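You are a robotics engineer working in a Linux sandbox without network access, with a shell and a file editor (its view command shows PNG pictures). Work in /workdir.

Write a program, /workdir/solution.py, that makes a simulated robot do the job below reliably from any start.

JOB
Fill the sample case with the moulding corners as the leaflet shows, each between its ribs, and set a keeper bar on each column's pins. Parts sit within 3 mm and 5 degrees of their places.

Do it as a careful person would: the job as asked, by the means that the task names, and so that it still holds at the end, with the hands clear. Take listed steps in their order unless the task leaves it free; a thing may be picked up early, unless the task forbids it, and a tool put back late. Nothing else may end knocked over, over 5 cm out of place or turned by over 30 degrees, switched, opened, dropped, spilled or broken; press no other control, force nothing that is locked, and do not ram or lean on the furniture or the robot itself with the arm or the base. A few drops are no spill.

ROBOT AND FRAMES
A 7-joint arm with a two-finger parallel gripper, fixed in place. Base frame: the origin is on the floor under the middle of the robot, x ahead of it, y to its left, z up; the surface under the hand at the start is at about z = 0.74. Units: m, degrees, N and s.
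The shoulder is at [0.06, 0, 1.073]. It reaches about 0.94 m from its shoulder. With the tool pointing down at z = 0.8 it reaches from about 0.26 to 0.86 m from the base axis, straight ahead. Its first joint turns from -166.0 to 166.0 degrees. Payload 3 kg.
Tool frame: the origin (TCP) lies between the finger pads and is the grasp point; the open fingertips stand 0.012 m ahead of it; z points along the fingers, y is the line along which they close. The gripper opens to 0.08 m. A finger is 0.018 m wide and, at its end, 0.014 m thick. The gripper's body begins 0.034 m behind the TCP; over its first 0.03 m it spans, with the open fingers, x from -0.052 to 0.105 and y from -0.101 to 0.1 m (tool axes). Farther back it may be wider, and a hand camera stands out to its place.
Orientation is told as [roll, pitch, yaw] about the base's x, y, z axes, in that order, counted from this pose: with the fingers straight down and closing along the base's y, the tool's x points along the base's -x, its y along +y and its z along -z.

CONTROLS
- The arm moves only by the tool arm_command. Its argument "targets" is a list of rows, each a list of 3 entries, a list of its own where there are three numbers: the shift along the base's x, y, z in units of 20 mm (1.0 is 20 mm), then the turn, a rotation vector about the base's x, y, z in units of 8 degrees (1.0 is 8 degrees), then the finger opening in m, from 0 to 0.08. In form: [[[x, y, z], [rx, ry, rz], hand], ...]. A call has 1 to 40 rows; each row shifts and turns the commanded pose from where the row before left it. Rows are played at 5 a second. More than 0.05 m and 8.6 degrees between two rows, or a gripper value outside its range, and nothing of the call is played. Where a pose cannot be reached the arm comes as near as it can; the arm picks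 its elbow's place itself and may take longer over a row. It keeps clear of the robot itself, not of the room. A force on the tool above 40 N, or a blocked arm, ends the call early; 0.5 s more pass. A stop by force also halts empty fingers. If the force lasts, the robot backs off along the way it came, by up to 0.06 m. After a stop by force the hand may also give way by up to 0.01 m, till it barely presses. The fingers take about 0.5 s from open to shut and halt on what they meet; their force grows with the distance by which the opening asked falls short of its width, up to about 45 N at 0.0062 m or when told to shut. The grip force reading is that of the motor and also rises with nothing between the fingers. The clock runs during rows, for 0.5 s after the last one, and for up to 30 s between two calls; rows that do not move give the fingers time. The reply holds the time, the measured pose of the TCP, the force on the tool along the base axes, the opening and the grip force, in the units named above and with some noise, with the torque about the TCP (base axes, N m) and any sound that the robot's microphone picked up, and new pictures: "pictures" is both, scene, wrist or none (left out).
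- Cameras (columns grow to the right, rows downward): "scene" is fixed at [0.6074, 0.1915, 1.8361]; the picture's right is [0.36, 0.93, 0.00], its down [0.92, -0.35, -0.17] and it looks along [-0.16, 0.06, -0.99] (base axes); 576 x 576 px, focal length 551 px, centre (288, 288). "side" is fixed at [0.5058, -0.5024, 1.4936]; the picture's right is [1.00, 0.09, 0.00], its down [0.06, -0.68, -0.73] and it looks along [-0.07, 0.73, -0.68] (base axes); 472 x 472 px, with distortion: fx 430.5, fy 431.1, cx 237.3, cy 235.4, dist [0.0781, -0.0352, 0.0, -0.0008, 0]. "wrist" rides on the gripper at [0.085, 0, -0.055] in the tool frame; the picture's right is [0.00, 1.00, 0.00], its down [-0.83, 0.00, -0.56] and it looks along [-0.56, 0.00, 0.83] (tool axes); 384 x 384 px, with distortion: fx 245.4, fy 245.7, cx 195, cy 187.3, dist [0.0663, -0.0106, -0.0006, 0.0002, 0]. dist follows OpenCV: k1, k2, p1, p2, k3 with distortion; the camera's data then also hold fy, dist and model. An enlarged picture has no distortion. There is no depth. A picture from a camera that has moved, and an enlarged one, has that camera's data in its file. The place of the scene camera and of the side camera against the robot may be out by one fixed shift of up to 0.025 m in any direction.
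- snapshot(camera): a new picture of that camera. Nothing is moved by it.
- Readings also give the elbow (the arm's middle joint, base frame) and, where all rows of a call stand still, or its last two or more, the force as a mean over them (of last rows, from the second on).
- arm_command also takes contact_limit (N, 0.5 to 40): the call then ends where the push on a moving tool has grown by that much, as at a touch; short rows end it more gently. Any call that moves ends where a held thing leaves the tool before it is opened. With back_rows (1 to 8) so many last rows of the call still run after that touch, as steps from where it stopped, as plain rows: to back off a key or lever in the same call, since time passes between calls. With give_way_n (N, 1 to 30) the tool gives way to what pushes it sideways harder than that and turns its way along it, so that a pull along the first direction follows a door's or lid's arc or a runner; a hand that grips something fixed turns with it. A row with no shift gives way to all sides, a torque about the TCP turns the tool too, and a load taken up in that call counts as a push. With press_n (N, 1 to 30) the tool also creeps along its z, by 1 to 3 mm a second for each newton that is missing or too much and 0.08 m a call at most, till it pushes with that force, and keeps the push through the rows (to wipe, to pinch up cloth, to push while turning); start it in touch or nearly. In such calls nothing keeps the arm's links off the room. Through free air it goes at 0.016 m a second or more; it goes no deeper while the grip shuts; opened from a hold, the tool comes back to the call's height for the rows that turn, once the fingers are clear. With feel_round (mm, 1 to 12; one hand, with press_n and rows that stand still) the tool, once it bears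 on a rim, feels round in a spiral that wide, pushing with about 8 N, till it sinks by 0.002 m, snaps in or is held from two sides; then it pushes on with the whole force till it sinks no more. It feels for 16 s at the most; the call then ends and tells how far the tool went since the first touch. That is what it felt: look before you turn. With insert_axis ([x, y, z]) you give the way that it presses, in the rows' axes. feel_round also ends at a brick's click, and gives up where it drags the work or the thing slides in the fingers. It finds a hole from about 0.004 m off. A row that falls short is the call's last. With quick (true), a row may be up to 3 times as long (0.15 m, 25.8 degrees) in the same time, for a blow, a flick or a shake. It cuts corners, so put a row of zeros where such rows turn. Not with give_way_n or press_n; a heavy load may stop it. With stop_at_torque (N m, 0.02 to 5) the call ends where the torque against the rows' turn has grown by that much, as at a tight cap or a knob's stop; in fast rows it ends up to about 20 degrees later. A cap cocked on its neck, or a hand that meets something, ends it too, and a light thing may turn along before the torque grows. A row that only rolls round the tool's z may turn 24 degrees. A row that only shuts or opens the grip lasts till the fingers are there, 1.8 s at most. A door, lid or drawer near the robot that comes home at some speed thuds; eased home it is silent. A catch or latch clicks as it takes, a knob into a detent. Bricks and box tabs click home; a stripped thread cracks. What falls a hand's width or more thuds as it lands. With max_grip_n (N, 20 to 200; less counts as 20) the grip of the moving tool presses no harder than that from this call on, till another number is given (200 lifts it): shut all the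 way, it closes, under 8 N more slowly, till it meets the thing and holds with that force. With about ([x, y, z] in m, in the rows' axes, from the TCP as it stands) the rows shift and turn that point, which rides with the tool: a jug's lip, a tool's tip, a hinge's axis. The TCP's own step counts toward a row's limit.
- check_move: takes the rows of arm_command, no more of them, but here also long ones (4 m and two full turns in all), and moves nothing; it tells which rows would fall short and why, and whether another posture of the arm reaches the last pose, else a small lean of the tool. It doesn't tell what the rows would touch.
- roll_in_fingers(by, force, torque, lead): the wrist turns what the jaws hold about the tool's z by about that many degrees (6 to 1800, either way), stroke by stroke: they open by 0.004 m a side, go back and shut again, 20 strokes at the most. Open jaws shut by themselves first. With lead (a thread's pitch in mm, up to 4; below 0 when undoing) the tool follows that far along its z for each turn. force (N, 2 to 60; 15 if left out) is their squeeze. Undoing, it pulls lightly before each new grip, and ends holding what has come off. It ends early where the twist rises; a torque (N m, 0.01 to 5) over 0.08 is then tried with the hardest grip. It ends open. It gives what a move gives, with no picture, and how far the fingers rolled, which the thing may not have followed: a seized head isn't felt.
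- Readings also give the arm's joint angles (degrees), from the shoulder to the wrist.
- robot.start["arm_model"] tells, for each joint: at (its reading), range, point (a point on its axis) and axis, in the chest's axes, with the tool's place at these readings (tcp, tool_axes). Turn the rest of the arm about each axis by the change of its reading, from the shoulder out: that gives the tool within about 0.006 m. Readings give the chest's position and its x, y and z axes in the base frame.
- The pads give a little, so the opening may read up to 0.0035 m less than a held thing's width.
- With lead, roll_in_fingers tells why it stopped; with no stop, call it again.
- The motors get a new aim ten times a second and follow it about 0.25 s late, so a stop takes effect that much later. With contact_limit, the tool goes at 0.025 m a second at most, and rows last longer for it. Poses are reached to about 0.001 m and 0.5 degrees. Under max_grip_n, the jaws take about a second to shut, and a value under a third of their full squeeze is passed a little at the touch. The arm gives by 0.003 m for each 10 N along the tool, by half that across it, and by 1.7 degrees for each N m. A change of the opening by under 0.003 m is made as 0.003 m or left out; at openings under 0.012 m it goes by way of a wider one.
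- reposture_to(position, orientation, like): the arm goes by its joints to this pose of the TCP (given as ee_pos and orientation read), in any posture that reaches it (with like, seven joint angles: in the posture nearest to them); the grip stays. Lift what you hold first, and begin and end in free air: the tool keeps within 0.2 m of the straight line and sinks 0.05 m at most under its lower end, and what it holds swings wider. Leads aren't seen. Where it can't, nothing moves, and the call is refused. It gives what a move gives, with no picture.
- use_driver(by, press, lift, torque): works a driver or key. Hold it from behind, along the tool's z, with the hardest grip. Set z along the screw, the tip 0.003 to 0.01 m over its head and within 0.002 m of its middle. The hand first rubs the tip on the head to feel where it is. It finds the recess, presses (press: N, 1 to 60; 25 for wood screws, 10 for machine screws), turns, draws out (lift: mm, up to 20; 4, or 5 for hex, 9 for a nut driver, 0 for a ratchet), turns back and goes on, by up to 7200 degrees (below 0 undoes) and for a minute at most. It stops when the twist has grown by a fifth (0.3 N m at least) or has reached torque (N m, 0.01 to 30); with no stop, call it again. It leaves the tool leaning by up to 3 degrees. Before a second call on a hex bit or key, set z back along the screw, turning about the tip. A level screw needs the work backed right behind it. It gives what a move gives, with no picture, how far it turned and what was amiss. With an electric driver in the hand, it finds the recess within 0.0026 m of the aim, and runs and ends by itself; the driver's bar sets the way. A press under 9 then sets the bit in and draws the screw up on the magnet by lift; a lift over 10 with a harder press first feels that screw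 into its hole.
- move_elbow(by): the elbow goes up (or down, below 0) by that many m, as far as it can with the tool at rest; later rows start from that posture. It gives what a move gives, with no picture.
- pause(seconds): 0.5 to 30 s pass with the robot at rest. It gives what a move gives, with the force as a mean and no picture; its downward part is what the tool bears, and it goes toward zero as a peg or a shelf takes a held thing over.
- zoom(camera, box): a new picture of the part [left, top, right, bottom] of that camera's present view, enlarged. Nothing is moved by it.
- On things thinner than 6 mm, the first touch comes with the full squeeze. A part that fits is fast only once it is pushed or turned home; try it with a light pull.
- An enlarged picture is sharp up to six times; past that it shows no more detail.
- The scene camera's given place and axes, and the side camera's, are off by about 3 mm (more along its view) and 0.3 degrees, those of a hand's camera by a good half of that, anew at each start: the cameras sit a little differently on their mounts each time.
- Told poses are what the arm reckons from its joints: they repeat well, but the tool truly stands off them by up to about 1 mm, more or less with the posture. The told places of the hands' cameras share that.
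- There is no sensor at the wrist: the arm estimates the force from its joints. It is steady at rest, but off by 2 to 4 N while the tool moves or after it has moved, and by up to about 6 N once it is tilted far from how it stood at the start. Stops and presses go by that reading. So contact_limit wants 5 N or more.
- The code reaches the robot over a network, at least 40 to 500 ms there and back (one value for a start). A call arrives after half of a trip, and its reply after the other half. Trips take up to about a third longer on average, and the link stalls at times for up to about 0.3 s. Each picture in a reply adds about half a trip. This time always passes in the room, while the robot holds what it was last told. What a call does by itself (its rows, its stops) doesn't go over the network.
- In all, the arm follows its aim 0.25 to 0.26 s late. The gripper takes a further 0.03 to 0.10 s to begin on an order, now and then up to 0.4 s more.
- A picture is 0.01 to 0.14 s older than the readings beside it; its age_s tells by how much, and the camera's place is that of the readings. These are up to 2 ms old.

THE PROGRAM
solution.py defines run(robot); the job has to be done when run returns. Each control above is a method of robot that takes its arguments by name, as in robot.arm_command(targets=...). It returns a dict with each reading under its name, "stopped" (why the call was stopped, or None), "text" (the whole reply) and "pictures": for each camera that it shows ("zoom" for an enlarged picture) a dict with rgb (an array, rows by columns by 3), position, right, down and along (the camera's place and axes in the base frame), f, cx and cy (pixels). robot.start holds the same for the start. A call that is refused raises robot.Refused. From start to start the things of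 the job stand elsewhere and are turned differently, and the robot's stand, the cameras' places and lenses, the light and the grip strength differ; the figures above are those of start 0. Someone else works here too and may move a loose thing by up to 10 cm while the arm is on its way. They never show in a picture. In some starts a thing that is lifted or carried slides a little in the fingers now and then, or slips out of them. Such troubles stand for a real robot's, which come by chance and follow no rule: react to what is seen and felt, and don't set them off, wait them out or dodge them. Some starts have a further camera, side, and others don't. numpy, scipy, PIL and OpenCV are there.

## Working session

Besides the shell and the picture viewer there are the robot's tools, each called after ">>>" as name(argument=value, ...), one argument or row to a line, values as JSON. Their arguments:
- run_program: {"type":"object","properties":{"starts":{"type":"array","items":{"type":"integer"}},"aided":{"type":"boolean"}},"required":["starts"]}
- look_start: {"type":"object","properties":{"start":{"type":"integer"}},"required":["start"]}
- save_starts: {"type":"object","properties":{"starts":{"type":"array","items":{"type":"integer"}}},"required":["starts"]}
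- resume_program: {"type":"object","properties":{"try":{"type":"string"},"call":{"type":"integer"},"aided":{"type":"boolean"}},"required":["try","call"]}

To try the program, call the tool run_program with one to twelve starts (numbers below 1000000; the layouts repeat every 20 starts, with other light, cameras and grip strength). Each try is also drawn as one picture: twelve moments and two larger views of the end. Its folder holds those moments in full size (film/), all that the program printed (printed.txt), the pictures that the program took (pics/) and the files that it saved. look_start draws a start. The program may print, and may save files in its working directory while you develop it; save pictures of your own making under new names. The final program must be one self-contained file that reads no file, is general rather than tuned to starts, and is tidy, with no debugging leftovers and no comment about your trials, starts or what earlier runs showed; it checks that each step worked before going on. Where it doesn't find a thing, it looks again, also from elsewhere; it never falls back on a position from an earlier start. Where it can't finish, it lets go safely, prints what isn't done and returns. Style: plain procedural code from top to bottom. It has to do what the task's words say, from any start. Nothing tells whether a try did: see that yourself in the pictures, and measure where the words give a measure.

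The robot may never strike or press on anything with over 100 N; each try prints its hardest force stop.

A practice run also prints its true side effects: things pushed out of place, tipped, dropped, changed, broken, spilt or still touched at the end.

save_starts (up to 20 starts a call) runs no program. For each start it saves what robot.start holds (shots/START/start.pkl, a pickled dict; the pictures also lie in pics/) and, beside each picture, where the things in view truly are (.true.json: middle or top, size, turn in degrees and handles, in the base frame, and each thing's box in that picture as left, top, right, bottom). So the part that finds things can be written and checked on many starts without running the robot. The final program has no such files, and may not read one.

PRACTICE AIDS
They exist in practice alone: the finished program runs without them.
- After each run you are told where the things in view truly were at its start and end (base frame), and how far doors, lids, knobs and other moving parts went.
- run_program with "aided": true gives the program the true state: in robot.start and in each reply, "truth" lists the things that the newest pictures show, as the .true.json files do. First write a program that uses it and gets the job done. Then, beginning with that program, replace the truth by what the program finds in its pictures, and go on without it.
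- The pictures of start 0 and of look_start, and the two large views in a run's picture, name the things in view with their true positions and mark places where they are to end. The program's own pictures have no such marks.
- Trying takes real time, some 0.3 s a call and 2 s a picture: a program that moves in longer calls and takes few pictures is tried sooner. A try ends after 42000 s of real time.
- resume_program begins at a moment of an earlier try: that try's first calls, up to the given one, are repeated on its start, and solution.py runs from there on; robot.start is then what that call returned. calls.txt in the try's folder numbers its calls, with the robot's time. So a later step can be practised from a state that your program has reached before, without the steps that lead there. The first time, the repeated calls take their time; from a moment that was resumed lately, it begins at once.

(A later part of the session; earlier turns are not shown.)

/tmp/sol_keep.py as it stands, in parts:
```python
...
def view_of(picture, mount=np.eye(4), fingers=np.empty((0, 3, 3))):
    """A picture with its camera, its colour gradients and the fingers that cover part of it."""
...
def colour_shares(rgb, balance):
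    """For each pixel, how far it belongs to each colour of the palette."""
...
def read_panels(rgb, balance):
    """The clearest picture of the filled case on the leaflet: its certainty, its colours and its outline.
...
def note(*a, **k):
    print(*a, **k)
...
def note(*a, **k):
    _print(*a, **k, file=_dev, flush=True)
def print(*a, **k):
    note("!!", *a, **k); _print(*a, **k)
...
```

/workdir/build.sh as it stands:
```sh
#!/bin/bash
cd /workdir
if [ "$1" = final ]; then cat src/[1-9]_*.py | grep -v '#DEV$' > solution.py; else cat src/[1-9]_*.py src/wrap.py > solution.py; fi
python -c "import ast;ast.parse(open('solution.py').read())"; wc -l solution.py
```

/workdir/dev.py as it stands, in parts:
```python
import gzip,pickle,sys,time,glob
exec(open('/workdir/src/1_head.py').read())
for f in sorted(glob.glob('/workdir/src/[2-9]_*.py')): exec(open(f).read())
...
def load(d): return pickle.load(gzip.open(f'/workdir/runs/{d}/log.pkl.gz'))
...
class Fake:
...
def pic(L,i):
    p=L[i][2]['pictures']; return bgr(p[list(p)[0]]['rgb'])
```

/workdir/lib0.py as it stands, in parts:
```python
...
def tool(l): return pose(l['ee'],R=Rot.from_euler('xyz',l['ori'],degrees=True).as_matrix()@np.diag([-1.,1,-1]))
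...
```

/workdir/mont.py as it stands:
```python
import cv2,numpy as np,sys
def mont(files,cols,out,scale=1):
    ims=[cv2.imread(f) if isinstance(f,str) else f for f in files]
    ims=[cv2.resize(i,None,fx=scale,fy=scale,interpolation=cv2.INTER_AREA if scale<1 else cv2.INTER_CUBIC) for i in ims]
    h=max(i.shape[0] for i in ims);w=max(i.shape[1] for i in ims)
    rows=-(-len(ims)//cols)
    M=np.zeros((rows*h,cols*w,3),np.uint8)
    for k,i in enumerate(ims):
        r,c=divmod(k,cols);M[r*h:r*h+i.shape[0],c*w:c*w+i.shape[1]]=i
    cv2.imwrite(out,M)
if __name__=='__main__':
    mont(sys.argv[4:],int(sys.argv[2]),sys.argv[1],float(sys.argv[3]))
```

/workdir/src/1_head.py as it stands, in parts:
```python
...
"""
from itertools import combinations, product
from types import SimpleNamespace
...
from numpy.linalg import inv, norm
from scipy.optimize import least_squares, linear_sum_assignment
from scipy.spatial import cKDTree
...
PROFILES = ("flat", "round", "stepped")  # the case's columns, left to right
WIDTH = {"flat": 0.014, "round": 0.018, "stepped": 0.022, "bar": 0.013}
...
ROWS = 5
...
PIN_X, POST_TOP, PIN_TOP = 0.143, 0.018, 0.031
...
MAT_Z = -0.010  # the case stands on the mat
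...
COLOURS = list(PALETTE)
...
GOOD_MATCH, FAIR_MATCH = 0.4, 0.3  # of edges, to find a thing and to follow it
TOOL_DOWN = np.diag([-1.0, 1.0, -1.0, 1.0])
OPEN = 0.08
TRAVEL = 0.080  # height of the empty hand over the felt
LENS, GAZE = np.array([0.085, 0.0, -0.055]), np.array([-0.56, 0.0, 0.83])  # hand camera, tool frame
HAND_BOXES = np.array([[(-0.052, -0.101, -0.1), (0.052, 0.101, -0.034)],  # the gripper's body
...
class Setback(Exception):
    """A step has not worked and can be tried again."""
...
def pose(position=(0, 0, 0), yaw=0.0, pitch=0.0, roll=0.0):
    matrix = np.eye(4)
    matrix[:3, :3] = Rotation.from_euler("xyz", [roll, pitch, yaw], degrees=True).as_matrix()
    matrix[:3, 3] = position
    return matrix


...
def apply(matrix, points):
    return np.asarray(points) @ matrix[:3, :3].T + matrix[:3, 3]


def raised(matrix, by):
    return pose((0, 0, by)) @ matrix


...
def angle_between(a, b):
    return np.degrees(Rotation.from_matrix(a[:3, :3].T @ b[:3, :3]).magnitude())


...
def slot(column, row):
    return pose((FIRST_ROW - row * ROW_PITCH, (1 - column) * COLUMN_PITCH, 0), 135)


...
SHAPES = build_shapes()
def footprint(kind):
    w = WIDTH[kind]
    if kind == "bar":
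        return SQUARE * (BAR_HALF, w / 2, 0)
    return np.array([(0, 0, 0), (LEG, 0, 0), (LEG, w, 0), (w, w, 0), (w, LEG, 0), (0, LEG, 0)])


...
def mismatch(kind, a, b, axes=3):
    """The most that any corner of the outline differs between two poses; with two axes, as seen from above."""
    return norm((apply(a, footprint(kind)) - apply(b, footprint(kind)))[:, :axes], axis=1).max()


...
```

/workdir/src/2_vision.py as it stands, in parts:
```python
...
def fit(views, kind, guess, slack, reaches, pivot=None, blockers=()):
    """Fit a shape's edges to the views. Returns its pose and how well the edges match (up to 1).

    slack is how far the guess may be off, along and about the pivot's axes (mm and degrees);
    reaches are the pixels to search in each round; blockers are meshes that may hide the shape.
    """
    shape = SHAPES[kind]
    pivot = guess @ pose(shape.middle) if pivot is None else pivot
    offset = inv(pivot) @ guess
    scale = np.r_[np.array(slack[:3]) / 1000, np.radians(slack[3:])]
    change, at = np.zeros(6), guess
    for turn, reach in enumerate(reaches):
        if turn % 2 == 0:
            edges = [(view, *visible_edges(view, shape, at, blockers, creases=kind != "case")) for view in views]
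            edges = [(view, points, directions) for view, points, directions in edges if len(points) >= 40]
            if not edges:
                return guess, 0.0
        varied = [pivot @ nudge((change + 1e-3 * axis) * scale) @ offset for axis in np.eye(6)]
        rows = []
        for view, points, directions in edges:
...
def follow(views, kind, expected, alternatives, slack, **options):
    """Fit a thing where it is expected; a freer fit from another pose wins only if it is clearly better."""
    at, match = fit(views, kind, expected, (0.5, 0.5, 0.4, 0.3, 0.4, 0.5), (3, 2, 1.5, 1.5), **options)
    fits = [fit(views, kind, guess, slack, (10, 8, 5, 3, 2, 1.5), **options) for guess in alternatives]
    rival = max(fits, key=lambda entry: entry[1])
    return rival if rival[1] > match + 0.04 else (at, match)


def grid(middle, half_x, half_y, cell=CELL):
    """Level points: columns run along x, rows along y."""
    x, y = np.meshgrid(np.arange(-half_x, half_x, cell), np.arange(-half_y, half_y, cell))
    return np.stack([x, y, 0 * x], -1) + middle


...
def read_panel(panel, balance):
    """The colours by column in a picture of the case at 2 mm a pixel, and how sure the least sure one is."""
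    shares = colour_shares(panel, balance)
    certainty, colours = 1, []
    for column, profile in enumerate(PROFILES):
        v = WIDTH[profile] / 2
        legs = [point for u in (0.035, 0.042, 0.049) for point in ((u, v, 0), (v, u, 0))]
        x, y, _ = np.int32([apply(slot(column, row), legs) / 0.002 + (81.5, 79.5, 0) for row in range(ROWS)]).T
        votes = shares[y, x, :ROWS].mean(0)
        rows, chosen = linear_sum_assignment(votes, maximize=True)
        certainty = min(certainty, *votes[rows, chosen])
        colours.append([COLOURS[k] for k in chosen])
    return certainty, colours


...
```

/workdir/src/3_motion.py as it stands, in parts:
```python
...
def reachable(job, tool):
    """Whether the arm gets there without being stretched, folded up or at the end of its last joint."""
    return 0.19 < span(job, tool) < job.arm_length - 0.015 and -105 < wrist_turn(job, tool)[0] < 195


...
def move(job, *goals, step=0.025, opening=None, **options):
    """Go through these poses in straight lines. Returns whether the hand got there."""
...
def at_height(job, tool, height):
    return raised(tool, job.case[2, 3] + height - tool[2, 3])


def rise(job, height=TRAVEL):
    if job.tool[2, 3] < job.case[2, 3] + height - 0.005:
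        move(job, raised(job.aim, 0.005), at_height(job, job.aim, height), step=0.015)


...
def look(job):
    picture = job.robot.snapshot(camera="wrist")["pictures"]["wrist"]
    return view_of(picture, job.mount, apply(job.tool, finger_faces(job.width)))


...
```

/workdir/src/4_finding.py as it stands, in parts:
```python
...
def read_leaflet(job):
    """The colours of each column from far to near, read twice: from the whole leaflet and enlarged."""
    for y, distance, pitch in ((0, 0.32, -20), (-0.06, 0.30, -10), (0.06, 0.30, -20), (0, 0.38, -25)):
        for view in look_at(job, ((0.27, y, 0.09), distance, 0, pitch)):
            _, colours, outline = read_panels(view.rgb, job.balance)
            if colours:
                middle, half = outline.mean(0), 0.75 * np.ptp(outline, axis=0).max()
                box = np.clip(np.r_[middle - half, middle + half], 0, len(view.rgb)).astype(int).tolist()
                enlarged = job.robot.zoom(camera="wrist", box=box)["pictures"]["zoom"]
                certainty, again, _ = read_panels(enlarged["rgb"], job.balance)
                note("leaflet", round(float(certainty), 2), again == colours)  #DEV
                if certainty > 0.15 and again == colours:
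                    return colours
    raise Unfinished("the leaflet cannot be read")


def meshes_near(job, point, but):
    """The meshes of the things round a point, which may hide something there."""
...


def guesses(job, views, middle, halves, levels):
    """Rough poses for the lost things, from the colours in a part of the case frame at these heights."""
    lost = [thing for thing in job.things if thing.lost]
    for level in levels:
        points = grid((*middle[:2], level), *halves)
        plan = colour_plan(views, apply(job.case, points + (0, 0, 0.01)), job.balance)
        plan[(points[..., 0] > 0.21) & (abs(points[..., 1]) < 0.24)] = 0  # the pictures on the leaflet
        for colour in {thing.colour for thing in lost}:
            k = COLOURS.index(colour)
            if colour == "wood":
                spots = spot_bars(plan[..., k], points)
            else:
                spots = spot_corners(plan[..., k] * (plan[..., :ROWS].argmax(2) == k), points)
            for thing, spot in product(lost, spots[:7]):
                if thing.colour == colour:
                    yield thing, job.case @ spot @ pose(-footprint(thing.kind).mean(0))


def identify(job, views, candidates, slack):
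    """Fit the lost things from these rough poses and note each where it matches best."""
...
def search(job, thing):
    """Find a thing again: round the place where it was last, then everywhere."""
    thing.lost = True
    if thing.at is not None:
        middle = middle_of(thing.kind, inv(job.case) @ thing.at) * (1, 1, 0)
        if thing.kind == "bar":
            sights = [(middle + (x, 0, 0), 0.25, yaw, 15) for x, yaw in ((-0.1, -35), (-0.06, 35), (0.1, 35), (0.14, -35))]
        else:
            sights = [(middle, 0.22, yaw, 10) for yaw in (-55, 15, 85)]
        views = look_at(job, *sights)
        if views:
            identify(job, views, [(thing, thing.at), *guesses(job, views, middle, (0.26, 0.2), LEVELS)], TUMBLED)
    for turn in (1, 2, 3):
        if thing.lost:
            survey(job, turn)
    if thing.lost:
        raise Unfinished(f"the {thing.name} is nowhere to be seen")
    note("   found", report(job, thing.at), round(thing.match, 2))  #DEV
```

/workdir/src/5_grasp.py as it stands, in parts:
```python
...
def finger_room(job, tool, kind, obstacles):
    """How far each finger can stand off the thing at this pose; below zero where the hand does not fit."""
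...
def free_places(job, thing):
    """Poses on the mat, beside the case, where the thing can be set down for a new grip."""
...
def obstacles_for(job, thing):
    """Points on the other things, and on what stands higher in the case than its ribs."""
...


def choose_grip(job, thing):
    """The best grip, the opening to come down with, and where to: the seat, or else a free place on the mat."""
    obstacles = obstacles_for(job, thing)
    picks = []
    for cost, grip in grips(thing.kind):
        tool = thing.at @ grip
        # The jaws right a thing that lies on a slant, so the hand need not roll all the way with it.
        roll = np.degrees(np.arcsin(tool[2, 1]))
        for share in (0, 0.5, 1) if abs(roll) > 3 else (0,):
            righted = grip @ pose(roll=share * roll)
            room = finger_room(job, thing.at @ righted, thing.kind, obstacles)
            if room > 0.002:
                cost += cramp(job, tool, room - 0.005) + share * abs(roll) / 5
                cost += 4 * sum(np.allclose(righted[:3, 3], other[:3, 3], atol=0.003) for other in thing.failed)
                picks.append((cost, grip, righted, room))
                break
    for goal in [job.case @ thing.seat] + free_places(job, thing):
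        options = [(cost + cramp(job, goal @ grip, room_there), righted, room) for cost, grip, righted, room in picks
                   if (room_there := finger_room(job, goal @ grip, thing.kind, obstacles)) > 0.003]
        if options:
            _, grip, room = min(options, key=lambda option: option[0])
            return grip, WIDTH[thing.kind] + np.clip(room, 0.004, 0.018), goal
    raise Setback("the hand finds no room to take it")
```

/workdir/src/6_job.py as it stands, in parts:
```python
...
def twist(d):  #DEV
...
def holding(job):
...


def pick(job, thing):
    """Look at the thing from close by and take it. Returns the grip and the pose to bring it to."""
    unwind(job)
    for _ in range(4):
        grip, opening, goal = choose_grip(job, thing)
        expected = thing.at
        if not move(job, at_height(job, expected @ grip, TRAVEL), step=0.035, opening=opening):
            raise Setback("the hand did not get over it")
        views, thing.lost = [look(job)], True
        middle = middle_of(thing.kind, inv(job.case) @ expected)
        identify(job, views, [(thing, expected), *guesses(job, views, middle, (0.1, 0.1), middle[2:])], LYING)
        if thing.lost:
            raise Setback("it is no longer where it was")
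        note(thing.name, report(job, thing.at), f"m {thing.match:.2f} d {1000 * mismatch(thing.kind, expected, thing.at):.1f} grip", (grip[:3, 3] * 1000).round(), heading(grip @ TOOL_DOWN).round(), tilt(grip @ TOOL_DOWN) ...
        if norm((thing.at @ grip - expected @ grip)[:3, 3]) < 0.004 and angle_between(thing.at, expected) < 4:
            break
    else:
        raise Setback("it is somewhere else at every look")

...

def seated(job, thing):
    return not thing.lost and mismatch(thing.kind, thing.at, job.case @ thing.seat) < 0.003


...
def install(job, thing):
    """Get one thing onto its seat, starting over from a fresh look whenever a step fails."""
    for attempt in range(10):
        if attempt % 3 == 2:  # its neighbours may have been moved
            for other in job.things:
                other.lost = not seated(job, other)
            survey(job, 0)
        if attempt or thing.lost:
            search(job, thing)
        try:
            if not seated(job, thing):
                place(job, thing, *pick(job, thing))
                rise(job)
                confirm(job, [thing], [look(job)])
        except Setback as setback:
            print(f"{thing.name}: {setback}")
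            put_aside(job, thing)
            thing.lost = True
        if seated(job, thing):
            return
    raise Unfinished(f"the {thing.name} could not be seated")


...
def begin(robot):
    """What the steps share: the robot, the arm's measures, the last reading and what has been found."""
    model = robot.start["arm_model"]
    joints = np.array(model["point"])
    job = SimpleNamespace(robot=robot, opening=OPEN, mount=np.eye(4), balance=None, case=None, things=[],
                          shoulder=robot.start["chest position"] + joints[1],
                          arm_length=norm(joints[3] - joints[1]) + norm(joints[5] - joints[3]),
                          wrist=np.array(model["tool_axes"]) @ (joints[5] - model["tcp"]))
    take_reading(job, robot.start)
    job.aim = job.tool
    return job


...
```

View /workdir/v/a.png

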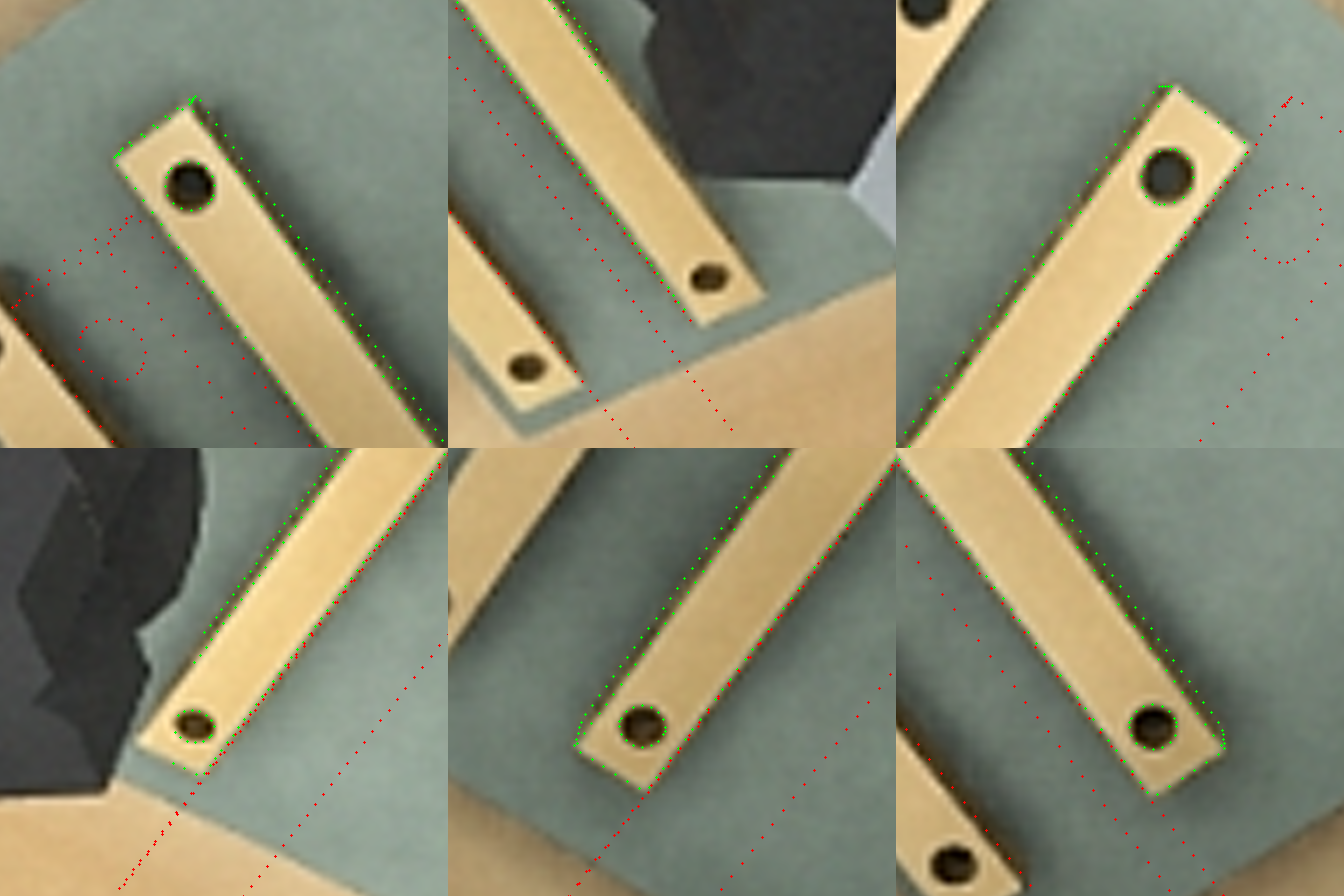

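```bash
cd /workdir && python - <<'E'
def sub(f,a,b):
    s=open(f).read(); assert s.count(a)==1,(f,a,s.count(a)); open(f,'w').write(s.replace(a,b))
v='src/2_vision.py'
sub(v,'''    change, at = np.zeros(6), guess
''','''    if kind == "bar":
        scale[3] = 0  # too narrow to show a roll about its length
    change, at = np.zeros(6), guess
''')
E
cat > t2.py <<'E'
from dev import *
def alts(tool,grip):
    ch=[(s,0,0) for s in np.linspace(-.06,.06,21)]+list(product((-.005,0,.005),(0,.005),range(-64,9,8)))
    return [tool@pose((s,0,.007+dz),pitch=t)@pose((0,0,-.007))@inv(grip) for s,dz,t in ch]
for d in sys.argv[1:]:
  R=pickle.load(open(f'/tmp/held_011_start{d}.pkl','rb'))
  for k,r in enumerate(R):
    views,kind,exp=r['a'][:3]; tool=r['k']['pivot']; grip=inv(exp)@tool
    t=time.process_time()
    a0,m0=fit(views, kind, exp, (0.5, 0.5, 0.4, 0.3, 0.4, 0.5), (3, 2, 1.5, 1.5),pivot=tool)
    res=[fit(views,kind,g,(5,.7,3,2,5,1),(10,8,5,3,2,1.5),pivot=tool) for g in alts(tool,grip)]
    res.sort(key=lambda e:-e[1])
    ref=res[0][0] if res[0][1]>m0+.04 else a0
    far=[e for e in res if mismatch(kind,e[0],ref)>.008][0]
    print(d,r['name'][:18].ljust(18),f'{m0:.2f} best {res[0][1]:.2f}',twist(inv(tool)@res[0][0]@grip),f'far {far[1]:.2f}',twist(inv(tool)@far[0]@grip),f'{time.process_time()-t:.1f}s','***' if res[0][1]>m0+.04 else '')
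E
(python t2.py 7 > /tmp/o1 & python t2.py 2 > /tmp/o2; wait); cat /tmp/o1; awk 'NR%2' /tmp/o2
```

```text
7 flat black corner  0.70 best 0.72 [-0.3  0.   0.3] [-0.2 -0.8 -0.1] far 0.46 [ 6.   0.4 -1.6] [0.3 7.6 0.6] 0.8s 
7 flat black corner  0.67 best 0.69 [-0.3  0.2  0.2] [-0.3 -0.4 -0.1] far 0.52 [-8.5  0.1 -3.6] [0.2 2.3 0.2] 0.7s 
7 flat white corner  -0.10 best 0.71 [ 4.5 -0.   6.9] [ -0.7 -28.3   0.2] far 0.64 [7.6 0.  2.8] [ -0.6 -37.2   0.2] 0.8s ***
7 flat white corner  0.03 best 0.63 [-1.8 -0.1  5.9] [  0.6 -31.8  -0.4] far 0.50 [ 3.3 -0.1  0. ] [  0.2 -47.2  -0.6] 0.8s ***
7 flat white corner  0.67 best 0.67 [0.2 0.3 0.5] [-0.3 -0.6 -0.2] far 0.38 [-9.9  0.5 -0.1] [-0.1  3.9  0. ] 0.8s 
7 flat white corner  0.77 best 0.77 [-0.1 -0.1  0.2] [-0.4 -0.3 -0.2] far 0.52 [-9.3  0.2 -1.9] [-0.2  3.5  0. ] 0.7s 
7 flat gold corner   0.71 best 0.74 [-0.3  0.1  0.7] [-0.3 -0.7 -0.1] far 0.38 [-13.2  -0.    4.9] [0.1 6.6 0.2] 0.7s 
7 flat gold corner   0.79 best 0.79 [-0.6  0.1 -0.2] [-0.2 -0.1 -0.1] far 0.49 [-10.8   0.3  -1.3] [-0.1  3.7  0. ] 0.6s 
7 flat red corner    0.74 best 0.77 [ 0.1 -0.1 -0.4] [-0.7 -0.7 -0.1] far 0.40 [-10.6   0.   -0.6] [-0.5  3.7  0.1] 0.6s 
7 flat red corner    0.80 best 0.85 [ 0.   0.3 -0.5] [-0.5 -0.5 -0.3] far 0.53 [ 7.9  0.7 -3.2] [0.2 9.3 0.7] 0.6s ***
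7 flat brown corner  0.69 best 0.73 [-0.6 -0.  -0.1] [-0.5 -0.9 -0.6] far 0.44 [ 5.5 -0.   7.3] [  0.4 -59.8  -0.2] 0.7s 
7 flat brown corner  0.75 best 0.76 [-0.1  0.3  0.3] [-0.  -0.5  0. ] far 0.48 [-5.4 -0.2  1.7] [-0.1 -9.9  0. ] 0.7s 
7 round red corner   0.78 best 0.79 [ 0.7 -0.1 -0.1] [-0.2 -0.1  0.1] far 0.37 [3.8 0.1 2.2] [  0.1 -36.    0.2] 0.8s 
7 round red corner   0.80 best 0.81 [ 0.2 -0.4 -0.1] [-0.2 -0.2 -0. ] far 0.73 [-1.2 -0.1  5.2] [0.1 8.4 0.3] 0.7s 
7 round brown corner 0.75 best 0.75 [-0.7 -0.3 -0.3] [-0.4 -0.1  0.1] far 0.40 [-3.4 -0.9  3.1] [-0.4 -5.8 -0.1] 0.7s 
7 round brown corner 0.74 best 0.74 [-0.1  0.  -0.2] [-0.2 -0.1 -0. ] far 0.47 [ 1.  -0.2  3.6] [ -0.  -32.1   0.2] 0.8s 
7 round black corner 0.76 best 0.76 [-0.6  0.1  0.1] [-0.1  0.5  0.1] far 0.42 [ 1.5 -0.3  2.7] [  0.6 -31.9   0.1] 0.8s 
7 round black corner 0.60 best 0.60 [ 0.5 -0.4  0.3] [0.3 0.5 0.1] far 0.44 [ 3.9 -0.4  3.2] [ -0.1 -13.   -0.2] 0.8s 
7 round gold corner  0.72 best 0.73 [-0.9 -0.2 -0.2] [-0.3  0.1 -0.1] far 0.42 [-6.4 -0.2 10.1] [  0.7 -23.7   0. ] 0.8s 
7 round gold corner  0.79 best 0.79 [-0.  -0.1 -0.3] [0.2 0.3 0. ] far 0.50 [0.1 0.3 4.3] [ -0.7 -30.8  -0.2] 0.8s 
7 round white corner 0.61 best 0.63 [-0.2 -0.2 -0.4] [ 0.3 -0.   0.1] far 0.38 [-4.4 -0.2  9.8] [  0.1 -26.6   0.1] 0.8s 
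7 round white corner 0.71 best 0.72 [ 0.5 -0.1 -0.3] [ 0.2 -0.1  0.1] far 0.67 [-0.8 -0.2  5.2] [0.1 9.2 0.1] 0.8s 
7 stepped white corn 0.57 best 0.57 [ 0.3 -0.  -0. ] [ 0.6  0.4 -0.2] far 0.37 [-12.1   0.1  -0.7] [0.9 2.5 0. ] 1.2s 
7 stepped white corn 0.66 best 0.67 [ 0.3  0.1 -0.3] [0.3 0.1 0.2] far 0.41 [-12.6   0.2  -0.2] [0.8 2.9 0.5] 1.2s 
7 stepped gold corne 0.09 best 0.50 [ 0.3 -0.   1. ] [ 1.3 -3.5 -0.2] far 0.31 [-8.7  0.   1.6] [ 1.1  7.5 -0.1] 1.1s ***
7 stepped gold corne 0.54 best 0.54 [ 0.4  0.3 -0.7] [ 0.1  0.  -0. ] far 0.34 [ 9.4  0.4 -3.5] [-0.3 -5.2  0. ] 1.1s 
7 stepped brown corn 0.61 best 0.68 [-1.8 -0.1  0.5] [-0.2  0.2 -0.2] far 0.41 [ 2.5 -0.   1.2] [ 0.3 16.6  0.3] 1.2s ***
7 stepped brown corn 0.71 best 0.71 [ 0.2  0.5 -0.1] [-0.2 -0.  -0.1] far 0.44 [4.3 0.5 0.1] [ 0.6 16.3  0.6] 1.3s 
7 stepped black corn 0.03 best 0.55 [0.9 0.4 0.1] [ 1.  -2.1 -0.1] far 0.28 [-9.6  0.4  0.8] [1.  6.2 0.1] 1.6s ***
7 stepped black corn 0.61 best 0.61 [-0.3 -0.1  0.2] [-0.1  0.  -0. ] far 0.46 [-11.8  -0.1   2.9] [0.5 9.5 0.6] 1.7s 
7 stepped red corner 0.66 best 0.67 [ 0.4  0.4 -0.2] [-0.3 -0.3 -0.1] far 0.38 [4.1 0.5 0.7] [ 0.4 16.2  0.3] 1.6s 
7 stepped red corner 0.69 best 0.69 [-0.1 -0.4  0.3] [-0.2 -0.1 -0.1] far 0.43 [ 3.8 -0.3  1.5] [ 0.3 16.6  0.4] 1.6s 
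7 keeper bar for the 0.71 best 0.72 [-0.  -0.   0.4] [-0.   0.2  0.1] far 0.61 [24.  -0.   0.1] [-0.  -0.   0.1] 0.8s 
7 keeper bar for the 0.76 best 0.76 [-0.1  0.   0.2] [ 0.   0.1 -0. ] far 0.67 [48.  0. -0.] [ 0.  -0.1 -0. ] 0.7s 
7 keeper bar for the 0.67 best 0.67 [ 0.1 -0.3 -0. ] [ 0.  -0.1 -0.3] far 0.56 [23.9 -0.4 -0. ] [ 0.  -0.1 -0.3] 0.7s 
7 keeper bar for the 0.68 best 0.68 [0.  0.3 0.1] [-0.  -0.1  0. ] far 0.60 [60.   0.1  0.1] [-0.  -0.3  0. ] 0.7s 
7 keeper bar for the 0.67 best 0.68 [0.1 0.  0.1] [ 0.   0.1 -0.2] far 0.60 [24.  -0.1 -0.2] [-0.  -0.2 -0.3] 0.7s 
7 keeper bar for the 0.68 best 0.69 [ 0.5 -0.2  0.6] [-0.   0.3  0. ] far 0.62 [59.9 -0.4  0.3] [0.  0.1 0. ] 0.7s 
2 flat black corner  0.66 best 0.68 [-0.9  0.2  0.2] [-0.4 -0.6 -0.3] far 0.44 [ 2.8 -0.6  0.1] [  0.  -30.4   0. ] 0.8s 
2 flat white corner  0.71 best 0.70 [0.7 0.3 0.1] [ 0.6 -0.3 -0.1] far 0.44 [-10.3   0.3   3.1] [0.7 8.  0. ] 0.8s 
2 flat gold corner   0.69 best 0.71 [-1.1  0.1  0.1] [-0.3 -1.2 -0. ] far 0.37 [ 1.4 -0.7  2.4] [  0.  -30.3   0.3] 0.7s 
2 flat red corner    0.72 best 0.76 [ 0.6  0.5 -0.4] [-0.5 -0.7  0. ] far 0.41 [-10.2   0.4   2.4] [-0.1  7.8  0.3] 0.7s ***
2 flat brown corner  0.68 best 0.70 [-0.9  0.2  0.2] [-0.8 -0.6 -0.3] far 0.42 [-12.4   0.1   3.4] [-0.   7.6  0.3] 0.7s 
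2 round red corner   0.29 best 0.76 [0.3 0.2 0.9] [-0.4 -4.5 -0.3] far 0.68 [-1.4  0.2  5.8] [0.5 5.2 0.2] 0.6s ***
2 round brown corner 0.76 best 0.76 [-0.3  0.2  0.1] [-0.1 -0.2 -0.1] far 0.32 [3.7 0.2 2.2] [ -0.2 -37.9  -0.1] 0.7s 
2 round black corner 0.63 best 0.73 [ 0.1  0.4 -1.2] [-0.3 -0.2 -0.3] far 0.65 [-2.1  0.3  4.6] [-0.3  9.7 -0.2] 0.7s ***
2 round black corner 0.55 best 0.56 [ 0.3 -0.1 -0.2] [-0.4 -1.5 -0.1] far 0.37 [ 4.7 -0.2 -3.4] [0. 4. 0.] 0.7s 
2 round gold corner  0.75 best 0.77 [ 0.7  0.2 -0.4] [-0.2 -0.2  0.1] far 0.51 [ 3.4 -0.7  1.8] [  1.2 -31.1   0.3] 0.7s 
2 round white corner 0.70 best 0.71 [ 0.2 -0.3 -0.5] [0.4 0.  0.2] far 0.38 [-1.9  0.3  8.7] [ -0. -28.   0.] 0.7s 
2 stepped white corn 0.61 best 0.62 [ 0.3  0.1 -0.4] [ 0.  -0.1  0. ] far 0.36 [-10.8   0.2  -1. ] [ 0.1 -6.4 -0.2] 1.1s 
2 stepped gold corne 0.46 best 0.46 [-0.1 -0.4  0.3] [ 0.   0.2 -0.2] far 0.28 [-12.2  -0.3   1.5] [0.4 6.  0.1] 1.2s 
2 stepped brown corn 0.66 best 0.66 [-0.   0.1 -0. ] [-0.1 -0.2 -0.2] far 0.45 [-13.2   0.1   4. ] [0.5 8.2 0.3] 1.3s 
2 stepped black corn 0.54 best 0.54 [-0.3 -0.2 -0.2] [ 0.2 -0.1  0. ] far 0.37 [-11.8  -0.1   0.7] [0.6 6.5 0.2] 1.4s 
2 stepped red corner 0.66 best 0.67 [ 0.4 -0.3  0.1] [0.1 0.3 0. ] far 0.42 [ 7.4 -0.2 -3.2] [  0.2 -13.9  -0.2] 1.3s 
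2 keeper bar for the 0.73 best 0.74 [ 0.6 -0.1 -0.1] [ 0.  -0.4 -0. ] far 0.66 [60.   0.1  0.5] [-0.  -0.5 -0. ] 0.8s 
2 keeper bar for the 0.69 best 0.69 [-0.3  0.1 -0.4] [ 0.  -0.2 -0. ] far 0.59 [60.   0.2 -0.1] [-0.  -0.3  0. ] 0.8s 
2 keeper bar for the 0.71 best 0.70 [-0.3 -0.1  0.2] [ 0.  -0.1 -0.1] far 0.63 [48.  -0.2  0.1] [ 0.  -0.1 -0.1] 0.8s 
```

```bash
cd /workdir && cat > t2.py <<'E'
from dev import *
import dev
from itertools import permutations
rec=[]
def rp(panel,balance):
    shares = colour_shares(panel, balance)
    certainty, colours, margin, mean = 1, [], 9, []
    for column, profile in enumerate(PROFILES):
        v = WIDTH[profile] / 2
        legs = [point for u in (0.035, 0.042, 0.049) for point in ((u, v, 0), (v, u, 0))]
        x, y, _ = np.int32([apply(slot(column, row), legs) / 0.002 + (81.5, 79.5, 0) for row in range(ROWS)]).T
        votes = shares[y, x, :ROWS].mean(0)
        s=sorted((votes[range(5),p].sum(),p) for p in permutations(range(5)))
        certainty = min(certainty, *votes[range(5), s[-1][1]]); margin=min(margin,s[-1][0]-s[-2][0])
        colours.append([COLOURS[k] for k in s[-1][1]])
    ok=colours==[['black','white','gold','red','brown'],['red','brown','black','gold','white'],['white','gold','brown','black','red']]
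    rec.append((round(float(certainty),2),round(float(margin),2),int(ok)))
    return margin,colours
dev.read_panel=rp
for d in sorted(glob.glob('runs/009*')+glob.glob('runs/011*')):
    L=load(d[5:]); job=begin(Fake(L[0][2]))
    v=view_of(L[2][2]['pictures']['wrist']); felt=np.median(v.rgb[120:250,120:260],(0,1)); bal=felt/felt.mean()
    i=[i for i,l in enumerate(L) if l[0]=='zoom'][0]
    for j in (i-1,i):
        rec.clear(); read_panels(pic(L,j)[...,::-1],bal); print(d[5:],j,sorted(rec,reverse=True))
E
python t2.py
```

```text
009_start1 12 [(0.36, 0.75, 1), (0.19, 0.79, 1), (0.18, 0.67, 1), (0.16, 0.02, 1), (0.0, 0.02, 0), (0.0, 0.01, 0), (0.0, 0.0, 0), (0.0, 0.0, 0), (0.0, 0.0, 0), (0.0, 0.0, 0), (0.0, 0.0, 0), (0.0, 0.0, 0)]
009_start1 13 [(0.28, 0.48, 1), (0.28, 0.26, 1), (0.27, 0.36, 1), (0.26, 0.64, 1), (0.19, 0.17, 1), (0.13, 0.13, 0), (0.01, 0.04, 0), (0.0, 0.1, 0), (0.0, 0.06, 0), (0.0, 0.0, 0), (0.0, 0.0, 0), (0.0, 0.0, 0), (0.0, 0.0, 0), (0.0, 0.0, 0), (0.0, 0.0, 0), (0.0, 0.0, 0), (0.0, 0.0, 0), (0.0, 0.0, 0), (0.0, 0.0, 0), (0.0, 0.0, 0), (0.0, 0.0, 0)]
009_start13 12 [(0.41, 0.81, 1), (0.22, 0.48, 1), (0.2, 0.91, 1), (0.18, 0.91, 1), (0.18, 0.89, 1), (0.01, 0.0, 0), (0.0, 0.04, 0), (0.0, 0.02, 0), (0.0, 0.01, 0), (0.0, 0.0, 0), (0.0, 0.0, 0), (0.0, 0.0, 0), (0.0, 0.0, 0)]
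009_start13 13 [(0.37, 0.54, 1), (0.33, 0.75, 1), (0.33, 0.71, 1), (0.29, 0.71, 1), (0.15, 0.22, 0), (0.14, 0.03, 0), (0.0, 0.02, 0), (0.0, 0.0, 0), (0.0, 0.0, 0), (0.0, 0.0, 0), (0.0, 0.0, 0), (0.0, 0.0, 0), (0.0, 0.0, 0), (0.0, 0.0, 0), (0.0, 0.0, 0), (0.0, 0.0, 0), (0.0, 0.0, 0), (0.0, 0.0, 0), (0.0, 0.0, 0), (0.0, 0.0, 0), (0.0, 0.0, 0), (0.0, 0.0, 0)]
009_start14 12 [(0.38, 0.78, 1), (0.31, 0.43, 1), (0.2, 0.81, 1), (0.19, 0.89, 1), (0.18, 0.86, 1), (0.16, 0.07, 1), (0.02, 0.0, 0), (0.0, 0.01, 0), (0.0, 0.0, 0), (0.0, 0.0, 0), (0.0, 0.0, 0), (0.0, 0.0, 0), (0.0, 0.0, 0), (0.0, 0.0, 0), (0.0, 0.0, 0)]
009_start14 13 [(0.41, 0.86, 1), (0.35, 0.81, 1), (0.31, 0.72, 1), (0.3, 0.67, 1), (0.16, 0.07, 0), (0.08, 0.13, 0), (0.02, 0.02, 0), (0.02, 0.01, 0), (0.0, 0.0, 0), (0.0, 0.0, 0), (0.0, 0.0, 0), (0.0, 0.0, 0), (0.0, 0.0, 0), (0.0, 0.0, 0), (0.0, 0.0, 0), (0.0, 0.0, 0), (0.0, 0.0, 0), (0.0, 0.0, 0), (0.0, 0.0, 0), (0.0, 0.0, 0), (0.0, 0.0, 0)]
009_start8 12 [(0.35, 0.69, 1), (0.33, 0.69, 1), (0.19, 0.82, 1), (0.18, 0.88, 1), (0.02, 0.01, 0), (0.0, 0.02, 0), (0.0, 0.01, 0), (0.0, 0.01, 0), (0.0, 0.0, 0), (0.0, 0.0, 0), (0.0, 0.0, 0)]
009_start8 13 [(0.33, 0.62, 1), (0.29, 0.55, 1), (0.23, 0.41, 1), (0.22, 0.25, 1), (0.13, 0.11, 0), (0.13, 0.07, 0), (0.0, 0.05, 0), (0.0, 0.0, 0), (0.0, 0.0, 0), (0.0, 0.0, 0), (0.0, 0.0, 0), (0.0, 0.0, 0), (0.0, 0.0, 0), (0.0, 0.0, 0), (0.0, 0.0, 0), (0.0, 0.0, 0), (0.0, 0.0, 0), (0.0, 0.0, 0), (0.0, 0.0, 0), (0.0, 0.0, 0)]
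011_start0 12 [(0.2, 0.44, 1), (0.19, 0.89, 1), (0.17, 0.75, 1), (0.0, 0.0, 0), (0.0, 0.0, 0), (0.0, 0.0, 0), (0.0, 0.0, 0), (0.0, 0.0, 0), (0.0, 0.0, 0), (0.0, 0.0, 0), (0.0, 0.0, 0), (0.0, 0.0, 0)]
011_start0 13 [(0.32, 0.66, 1), (0.22, 0.45, 1), (0.19, 0.35, 1), (0.14, 0.05, 0), (0.1, 0.13, 0), (0.0, 0.02, 0), (0.0, 0.0, 0), (0.0, 0.0, 0), (0.0, 0.0, 0), (0.0, 0.0, 0), (0.0, 0.0, 0), (0.0, 0.0, 0), (0.0, 0.0, 0), (0.0, 0.0, 0), (0.0, 0.0, 0), (0.0, 0.0, 0), (0.0, 0.0, 0)]
011_start13 12 [(0.32, 0.53, 1), (0.27, 0.45, 1), (0.19, 0.91, 1), (0.18, 0.92, 1), (0.18, 0.84, 1), (0.0, 0.0, 0), (0.0, 0.0, 0), (0.0, 0.0, 0), (0.0, 0.0, 0), (0.0, 0.0, 0), (0.0, 0.0, 0), (0.0, 0.0, 0), (0.0, 0.0, 0), (0.0, 0.0, 0)]
011_start13 13 [(0.33, 0.63, 1), (0.32, 0.6, 1), (0.25, 0.48, 1), (0.24, 0.52, 1), (0.15, 0.23, 0), (0.14, 0.2, 0), (0.01, 0.02, 0), (0.01, 0.02, 0), (0.0, 0.0, 0), (0.0, 0.0, 0), (0.0, 0.0, 0), (0.0, 0.0, 0), (0.0, 0.0, 0), (0.0, 0.0, 0), (0.0, 0.0, 0), (0.0, 0.0, 0), (0.0, 0.0, 0), (0.0, 0.0, 0), (0.0, 0.0, 0), (0.0, 0.0, 0), (0.0, 0.0, 0), (0.0, 0.0, 0)]
011_start2 12 [(0.32, 0.67, 1), (0.28, 0.42, 1), (0.18, 0.82, 1), (0.17, 0.78, 1), (0.01, 0.0, 0), (0.0, 0.01, 0), (0.0, 0.0, 0), (0.0, 0.0, 0), (0.0, 0.0, 0), (0.0, 0.0, 0)]
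011_start2 13 [(0.42, 0.97, 1), (0.38, 0.9, 1), (0.38, 0.89, 1), (0.19, 0.14, 0), (0.12, 0.19, 0), (0.0, 0.01, 0), (0.0, 0.0, 0), (0.0, 0.0, 0), (0.0, 0.0, 0), (0.0, 0.0, 0), (0.0, 0.0, 0), (0.0, 0.0, 0), (0.0, 0.0, 0), (0.0, 0.0, 0), (0.0, 0.0, 0), (0.0, 0.0, 0), (0.0, 0.0, 0), (0.0, 0.0, 0), (0.0, 0.0, 0)]
011_start3 12 [(0.27, 0.38, 1), (0.21, 0.7, 1), (0.19, 0.64, 1), (0.01, 0.0, 0), (0.0, 0.01, 0), (0.0, 0.0, 0), (0.0, 0.0, 0), (0.0, 0.0, 0)]
011_start3 13 [(0.44, 0.89, 1), (0.44, 0.78, 1), (0.39, 0.87, 1), (0.28, 0.46, 1), (0.17, 0.06, 0), (0.02, 0.0, 0), (0.0, 0.03, 0), (0.0, 0.0, 0), (0.0, 0.0, 0), (0.0, 0.0, 0), (0.0, 0.0, 0), (0.0, 0.0, 0), (0.0, 0.0, 0), (0.0, 0.0, 0), (0.0, 0.0, 0)]
011_start5 12 [(0.26, 0.52, 1), (0.21, 0.9, 1), (0.2, 0.86, 1), (0.18, 0.11, 1), (0.01, 0.02, 0), (0.0, 0.01, 0), (0.0, 0.01, 0), (0.0, 0.0, 0), (0.0, 0.0, 0), (0.0, 0.0, 0), (0.0, 0.0, 0), (0.0, 0.0, 0)]
011_start5 13 [(0.33, 0.74, 1), (0.28, 0.68, 1), (0.23, 0.25, 1), (0.18, 0.14, 0), (0.12, 0.2, 0), (0.05, 0.02, 0), (0.01, 0.07, 0), (0.01, 0.02, 0), (0.01, 0.0, 0), (0.0, 0.0, 0), (0.0, 0.0, 0), (0.0, 0.0, 0), (0.0, 0.0, 0), (0.0, 0.0, 0), (0.0, 0.0, 0), (0.0, 0.0, 0), (0.0, 0.0, 0), (0.0, 0.0, 0), (0.0, 0.0, 0)]
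011_start6 12 [(0.38, 0.81, 1), (0.25, 0.36, 1), (0.19, 0.74, 1), (0.18, 0.87, 1), (0.01, 0.01, 0), (0.0, 0.01, 0), (0.0, 0.01, 0), (0.0, 0.0, 0), (0.0, 0.0, 0), (0.0, 0.0, 0), (0.0, 0.0, 0)]
011_start6 13 [(0.45, 0.89, 1), (0.37, 0.87, 1), (0.28, 0.62, 1), (0.12, 0.19, 0), (0.12, 0.09, 0), (0.07, 0.01, 0), (0.0, 0.02, 0), (0.0, 0.01, 0), (0.0, 0.0, 0), (0.0, 0.0, 0), (0.0, 0.0, 0), (0.0, 0.0, 0), (0.0, 0.0, 0), (0.0, 0.0, 0), (0.0, 0.0, 0), (0.0, 0.0, 0), (0.0, 0.0, 0), (0.0, 0.0, 0), (0.0, 0.0, 0)]
011_start7 12 [(0.24, 0.57, 1), (0.19, 0.9, 1), (0.18, 0.95, 1), (0.03, 0.0, 0), (0.0, 0.01, 0), (0.0, 0.0, 0), (0.0, 0.0, 0), (0.0, 0.0, 0), (0.0, 0.0, 0), (0.0, 0.0, 0)]
011_start7 13 [(0.18, 0.47, 1), (0.17, 0.55, 1), (0.15, 0.02, 0), (0.14, 0.11, 0), (0.12, 0.58, 1), (0.01, 0.01, 0), (0.0, 0.02, 0), (0.0, 0.01, 0), (0.0, 0.0, 0), (0.0, 0.0, 0), (0.0, 0.0, 0), (0.0, 0.0, 0), (0.0, 0.0, 0), (0.0, 0.0, 0), (0.0, 0.0, 0), (0.0, 0.0, 0), (0.0, 0.0, 0)]
011_start9 12 [(0.36, 0.78, 1), (0.17, 0.76, 1), (0.16, 0.76, 1), (0.16, 0.73, 1), (0.16, 0.13, 1), (0.02, 0.01, 0), (0.0, 0.01, 0), (0.0, 0.01, 0), (0.0, 0.0, 0), (0.0, 0.0, 0), (0.0, 0.0, 0), (0.0, 0.0, 0), (0.0, 0.0, 0)]
011_start9 13 [(0.4, 0.92, 1), (0.37, 0.84, 1), (0.31, 0.76, 1), (0.3, 0.55, 1), (0.17, 0.25, 0), (0.16, 0.08, 0), (0.0, 0.06, 0), (0.0, 0.01, 0), (0.0, 0.0, 0), (0.0, 0.0, 0), (0.0, 0.0, 0), (0.0, 0.0, 0), (0.0, 0.0, 0), (0.0, 0.0, 0), (0.0, 0.0, 0), (0.0, 0.0, 0), (0.0, 0.0, 0), (0.0, 0.0, 0), (0.0, 0.0, 0), (0.0, 0.0, 0), (0.0, 0.0, 0)]
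```

```bash
cd /workdir && python - <<'E'
def sub(f,a,b):
    s=open(f).read(); assert s.count(a)==1,(f,a,s.count(a)); open(f,'w').write(s.replace(a,b))
v='src/2_vision.py'
sub(v,'''and how sure the least sure one is."""''','''and their lead over the next best order."""''')
sub(v,'''    certainty, colours = 1, []''','''    certainty, colours = np.inf, []''')
sub(v,'''        rows, chosen = linear_sum_assignment(votes, maximize=True)
        certainty = min(certainty, *votes[rows, chosen])
''','''        orders = sorted((votes[range(ROWS), order].sum(), order) for order in permutations(range(ROWS)))
        (second, _), (best, chosen) = orders[-2:]
        certainty = min(certainty, best - second)
''')
sub('src/1_head.py','combinations, product','combinations, permutations, product')
sub('src/1_head.py','least_squares, linear_sum_assignment','least_squares')
sub('src/1_head.py','''OPEN = 0.08
''','''OPEN = 0.08
PAD = 0.007  # from the TCP to the spot where the pads hold a thing
''')
sub('src/4_finding.py','certainty > 0.15','certainty > 0.3')
sub('src/4_finding.py','''    for level in levels:
        points''','''    for level in levels if views else ():
        points''')
sub('src/4_finding.py','''        if views:
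            identify(job, views, [(thing''','''        identify(job, views, [(thing''')
g='src/5_grasp.py'
sub(g,'''    picks = []
''','''    outline = apply(thing.at, footprint(thing.kind))
    ground = grid((*outline.mean(0)[:2], outline[:, 2].min()), 0.11, 0.11, 0.004).reshape(-1, 3)
    picks = []
''')
sub(g,"thing.at @ righted, thing.kind, obstacles)","thing.at @ righted, thing.kind, np.r_[obstacles, ground])")
j='src/6_job.py'
s=open(j).read()
a=s.index('    tool = thing.at @ grip\n'); b=s.index('def seated(')
s=s[:a]+'''    tool = thing.at @ grip
    move(job, tool, step=0.005, contact_limit=8)
    error = norm((job.tool - tool)[:3, 3])
    if error > 0.003:
        thing.failed.append(grip)
        raise Setback("the fingers met something on the way down")
    if norm((job.tool - tool)[:2, 3]) > 0.0006:
        move(job, tool, contact_limit=8)
    move(job, opening=0)
    if not -0.003 < job.width - WIDTH[thing.kind] < 0.0015:
        felt_width = job.width
        move(job, opening=max(opening, job.width + 0.006))
        raise Setback(f"the jaws closed to {1000 * felt_width:.0f} mm")
    job.grip = grip
    return goal


def see_grip(job, thing, view, planned):
    """Measure how the thing sits in the fingers: it may have slid along or down them, or tipped."""
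    changes = [*product(np.linspace(-0.06, 0.06, 21), [0], [0]),
               *product((-0.005, 0, 0.005), (0, 0.005), range(-64, 9, 8))]
    slid = [job.tool @ pose((slide, 0, PAD + sink), pitch=tip) @ pose((0, 0, -PAD)) @ inv(planned)
            for slide, sink, tip in changes]
    at, match = follow([view], thing.kind, job.tool @ inv(job.grip), slid, (5, 0.7, 3, 2, 5, 1), pivot=job.tool)
    note(f"   w {job.width * 1000:.1f} held m {match:.2f}", twist(inv(job.tool) @ at @ planned))  #DEV
    if match < FAIR_MATCH:
        raise Setback("it cannot be made out in the fingers")
    thing.at, job.grip = at, inv(at) @ job.tool
    if angle_between(job.grip, planned) > 12 or norm((job.grip - planned)[:3, 3]) > 0.005:
        raise Setback("it has slid too far in the fingers")


def carry(job, thing, *goals, **options):
    """Move the held thing through these poses. Returns whether it got there."""
    arrived = move(job, *[goal @ job.grip for goal in goals], **options)
    thing.at = job.tool @ inv(job.grip)
    if not holding(job):
        raise Setback("it slipped out of the fingers")
    return arrived


def bring_over(job, thing, goal, height):
    """Lift the held thing and bring it over the goal, entering the case from the side, clear of the pins."""
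    here, there = (inv(job.case) @ thing.at)[1, 3], (inv(job.case) @ goal)[1, 3]
    entry = at_height(job, pose(job.case[:3, 1] * (np.clip(here, -0.2, 0.2) - there)) @ goal, height)
    by_way = [entry] if abs(there) < 0.15 and reachable(job, entry @ job.grip) else []
    if not carry(job, thing, raised(thing.at, 0.008), at_height(job, thing.at, height), *by_way,
                 at_height(job, goal, height)):
        raise Setback("the arm was stopped on the way")


def steer(job, thing, goal):
    """Ease the held thing down to this pose in short moves, each making up for the last one's error."""
    for above in (0.002, 0, 0, 0, 0):
        carry(job, thing, raised(goal, above), contact_limit=8)
        if not above and mismatch(thing.kind, thing.at, goal, axes=2) < 0.0008:
            return


def place(job, thing, goal):
    """Bring the held thing over the goal, line it up by sight, lower it till it bears and let go."""
    planned = job.grip
    high, low = (0.065, PIN_TOP + 0.009) if thing.kind == "bar" else (0.045, 0.013)
    bring_over(job, thing, goal, high)
    see_grip(job, thing, look(job), planned)
    carry(job, thing, at_height(job, goal, high), at_height(job, goal, low), step=0.005, contact_limit=8)
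    for _ in range(5):
        view = look(job)
        see_grip(job, thing, view, planned)
        covered = [apply(thing.at, SHAPES[thing.kind].faces), *meshes_near(job, job.tool[:3, 3], thing)]
        case, match = fit([view], "case", job.case, (1.5, 1.5, 1, 0.01, 0.01, 0.2), (4, 3, 2, 1.5),
                          pivot=goal, blockers=covered)
        target = case @ inv(job.case) @ goal if match > FAIR_MATCH else goal
        note(f"   case m {match:.2f}", twist(inv(goal) @ target), end="")  #DEV
        steer(job, thing, at_height(job, target, low - 0.005))
        note(f" steer {1000 * mismatch(thing.kind, thing.at, at_height(job, target, low - .005), 2):.1f}", end="")  #DEV
        carry(job, thing, raised(target, -0.0015), step=0.001, contact_limit=7)
        note(" down", twist(inv(target) @ thing.at))  #DEV
        if thing.at[2, 3] < target[2, 3] + 0.0025:
            move(job, opening=WIDTH[thing.kind] + 0.006)
            thing.at = target
            return
        carry(job, thing, raised(thing.at, 0.007), step=0.005)
    raise Setback("it does not go down into its place")


def put_aside(job, thing):
    """Lower whatever is still in the fingers onto a free place, as level as the hand allows, and let go."""
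    if holding(job):
        rise(job, 0.12)
        obstacles, places = obstacles_for(job, thing), free_places(job, thing)
        for lean, at in product(sorted(range(-70, 71, 10), key=abs), places):
            tool = at @ job.grip @ pose(pitch=lean)
            if finger_room(job, tool, thing.kind, obstacles) > 0.005:
                move(job, at_height(job, tool, 0.12))
                break
        move(job, at_height(job, job.aim, MAT_Z + 0.011), step=0.003, contact_limit=7)
        thing.at = job.tool @ inv(job.grip)
        move(job, opening=job.width + 0.008)
    rise(job)


'''+s[b:]
s=s.replace("place(job, thing, *pick(job, thing))","place(job, thing, pick(job, thing))")
s=s.replace("Returns the grip and the pose to bring it to.","Returns the pose to bring it to.")
s=s.replace("opening=OPEN, mount","opening=OPEN, grip=None, mount")
s=s.replace('''    error = norm((job.tool - tool)[:3, 3])
    if error > 0.003:''','''    if norm((job.tool - tool)[:3, 3]) > 0.003:''')
open(j,'w').write(s)
E
./build.sh
```

```text
1061 solution.py
```

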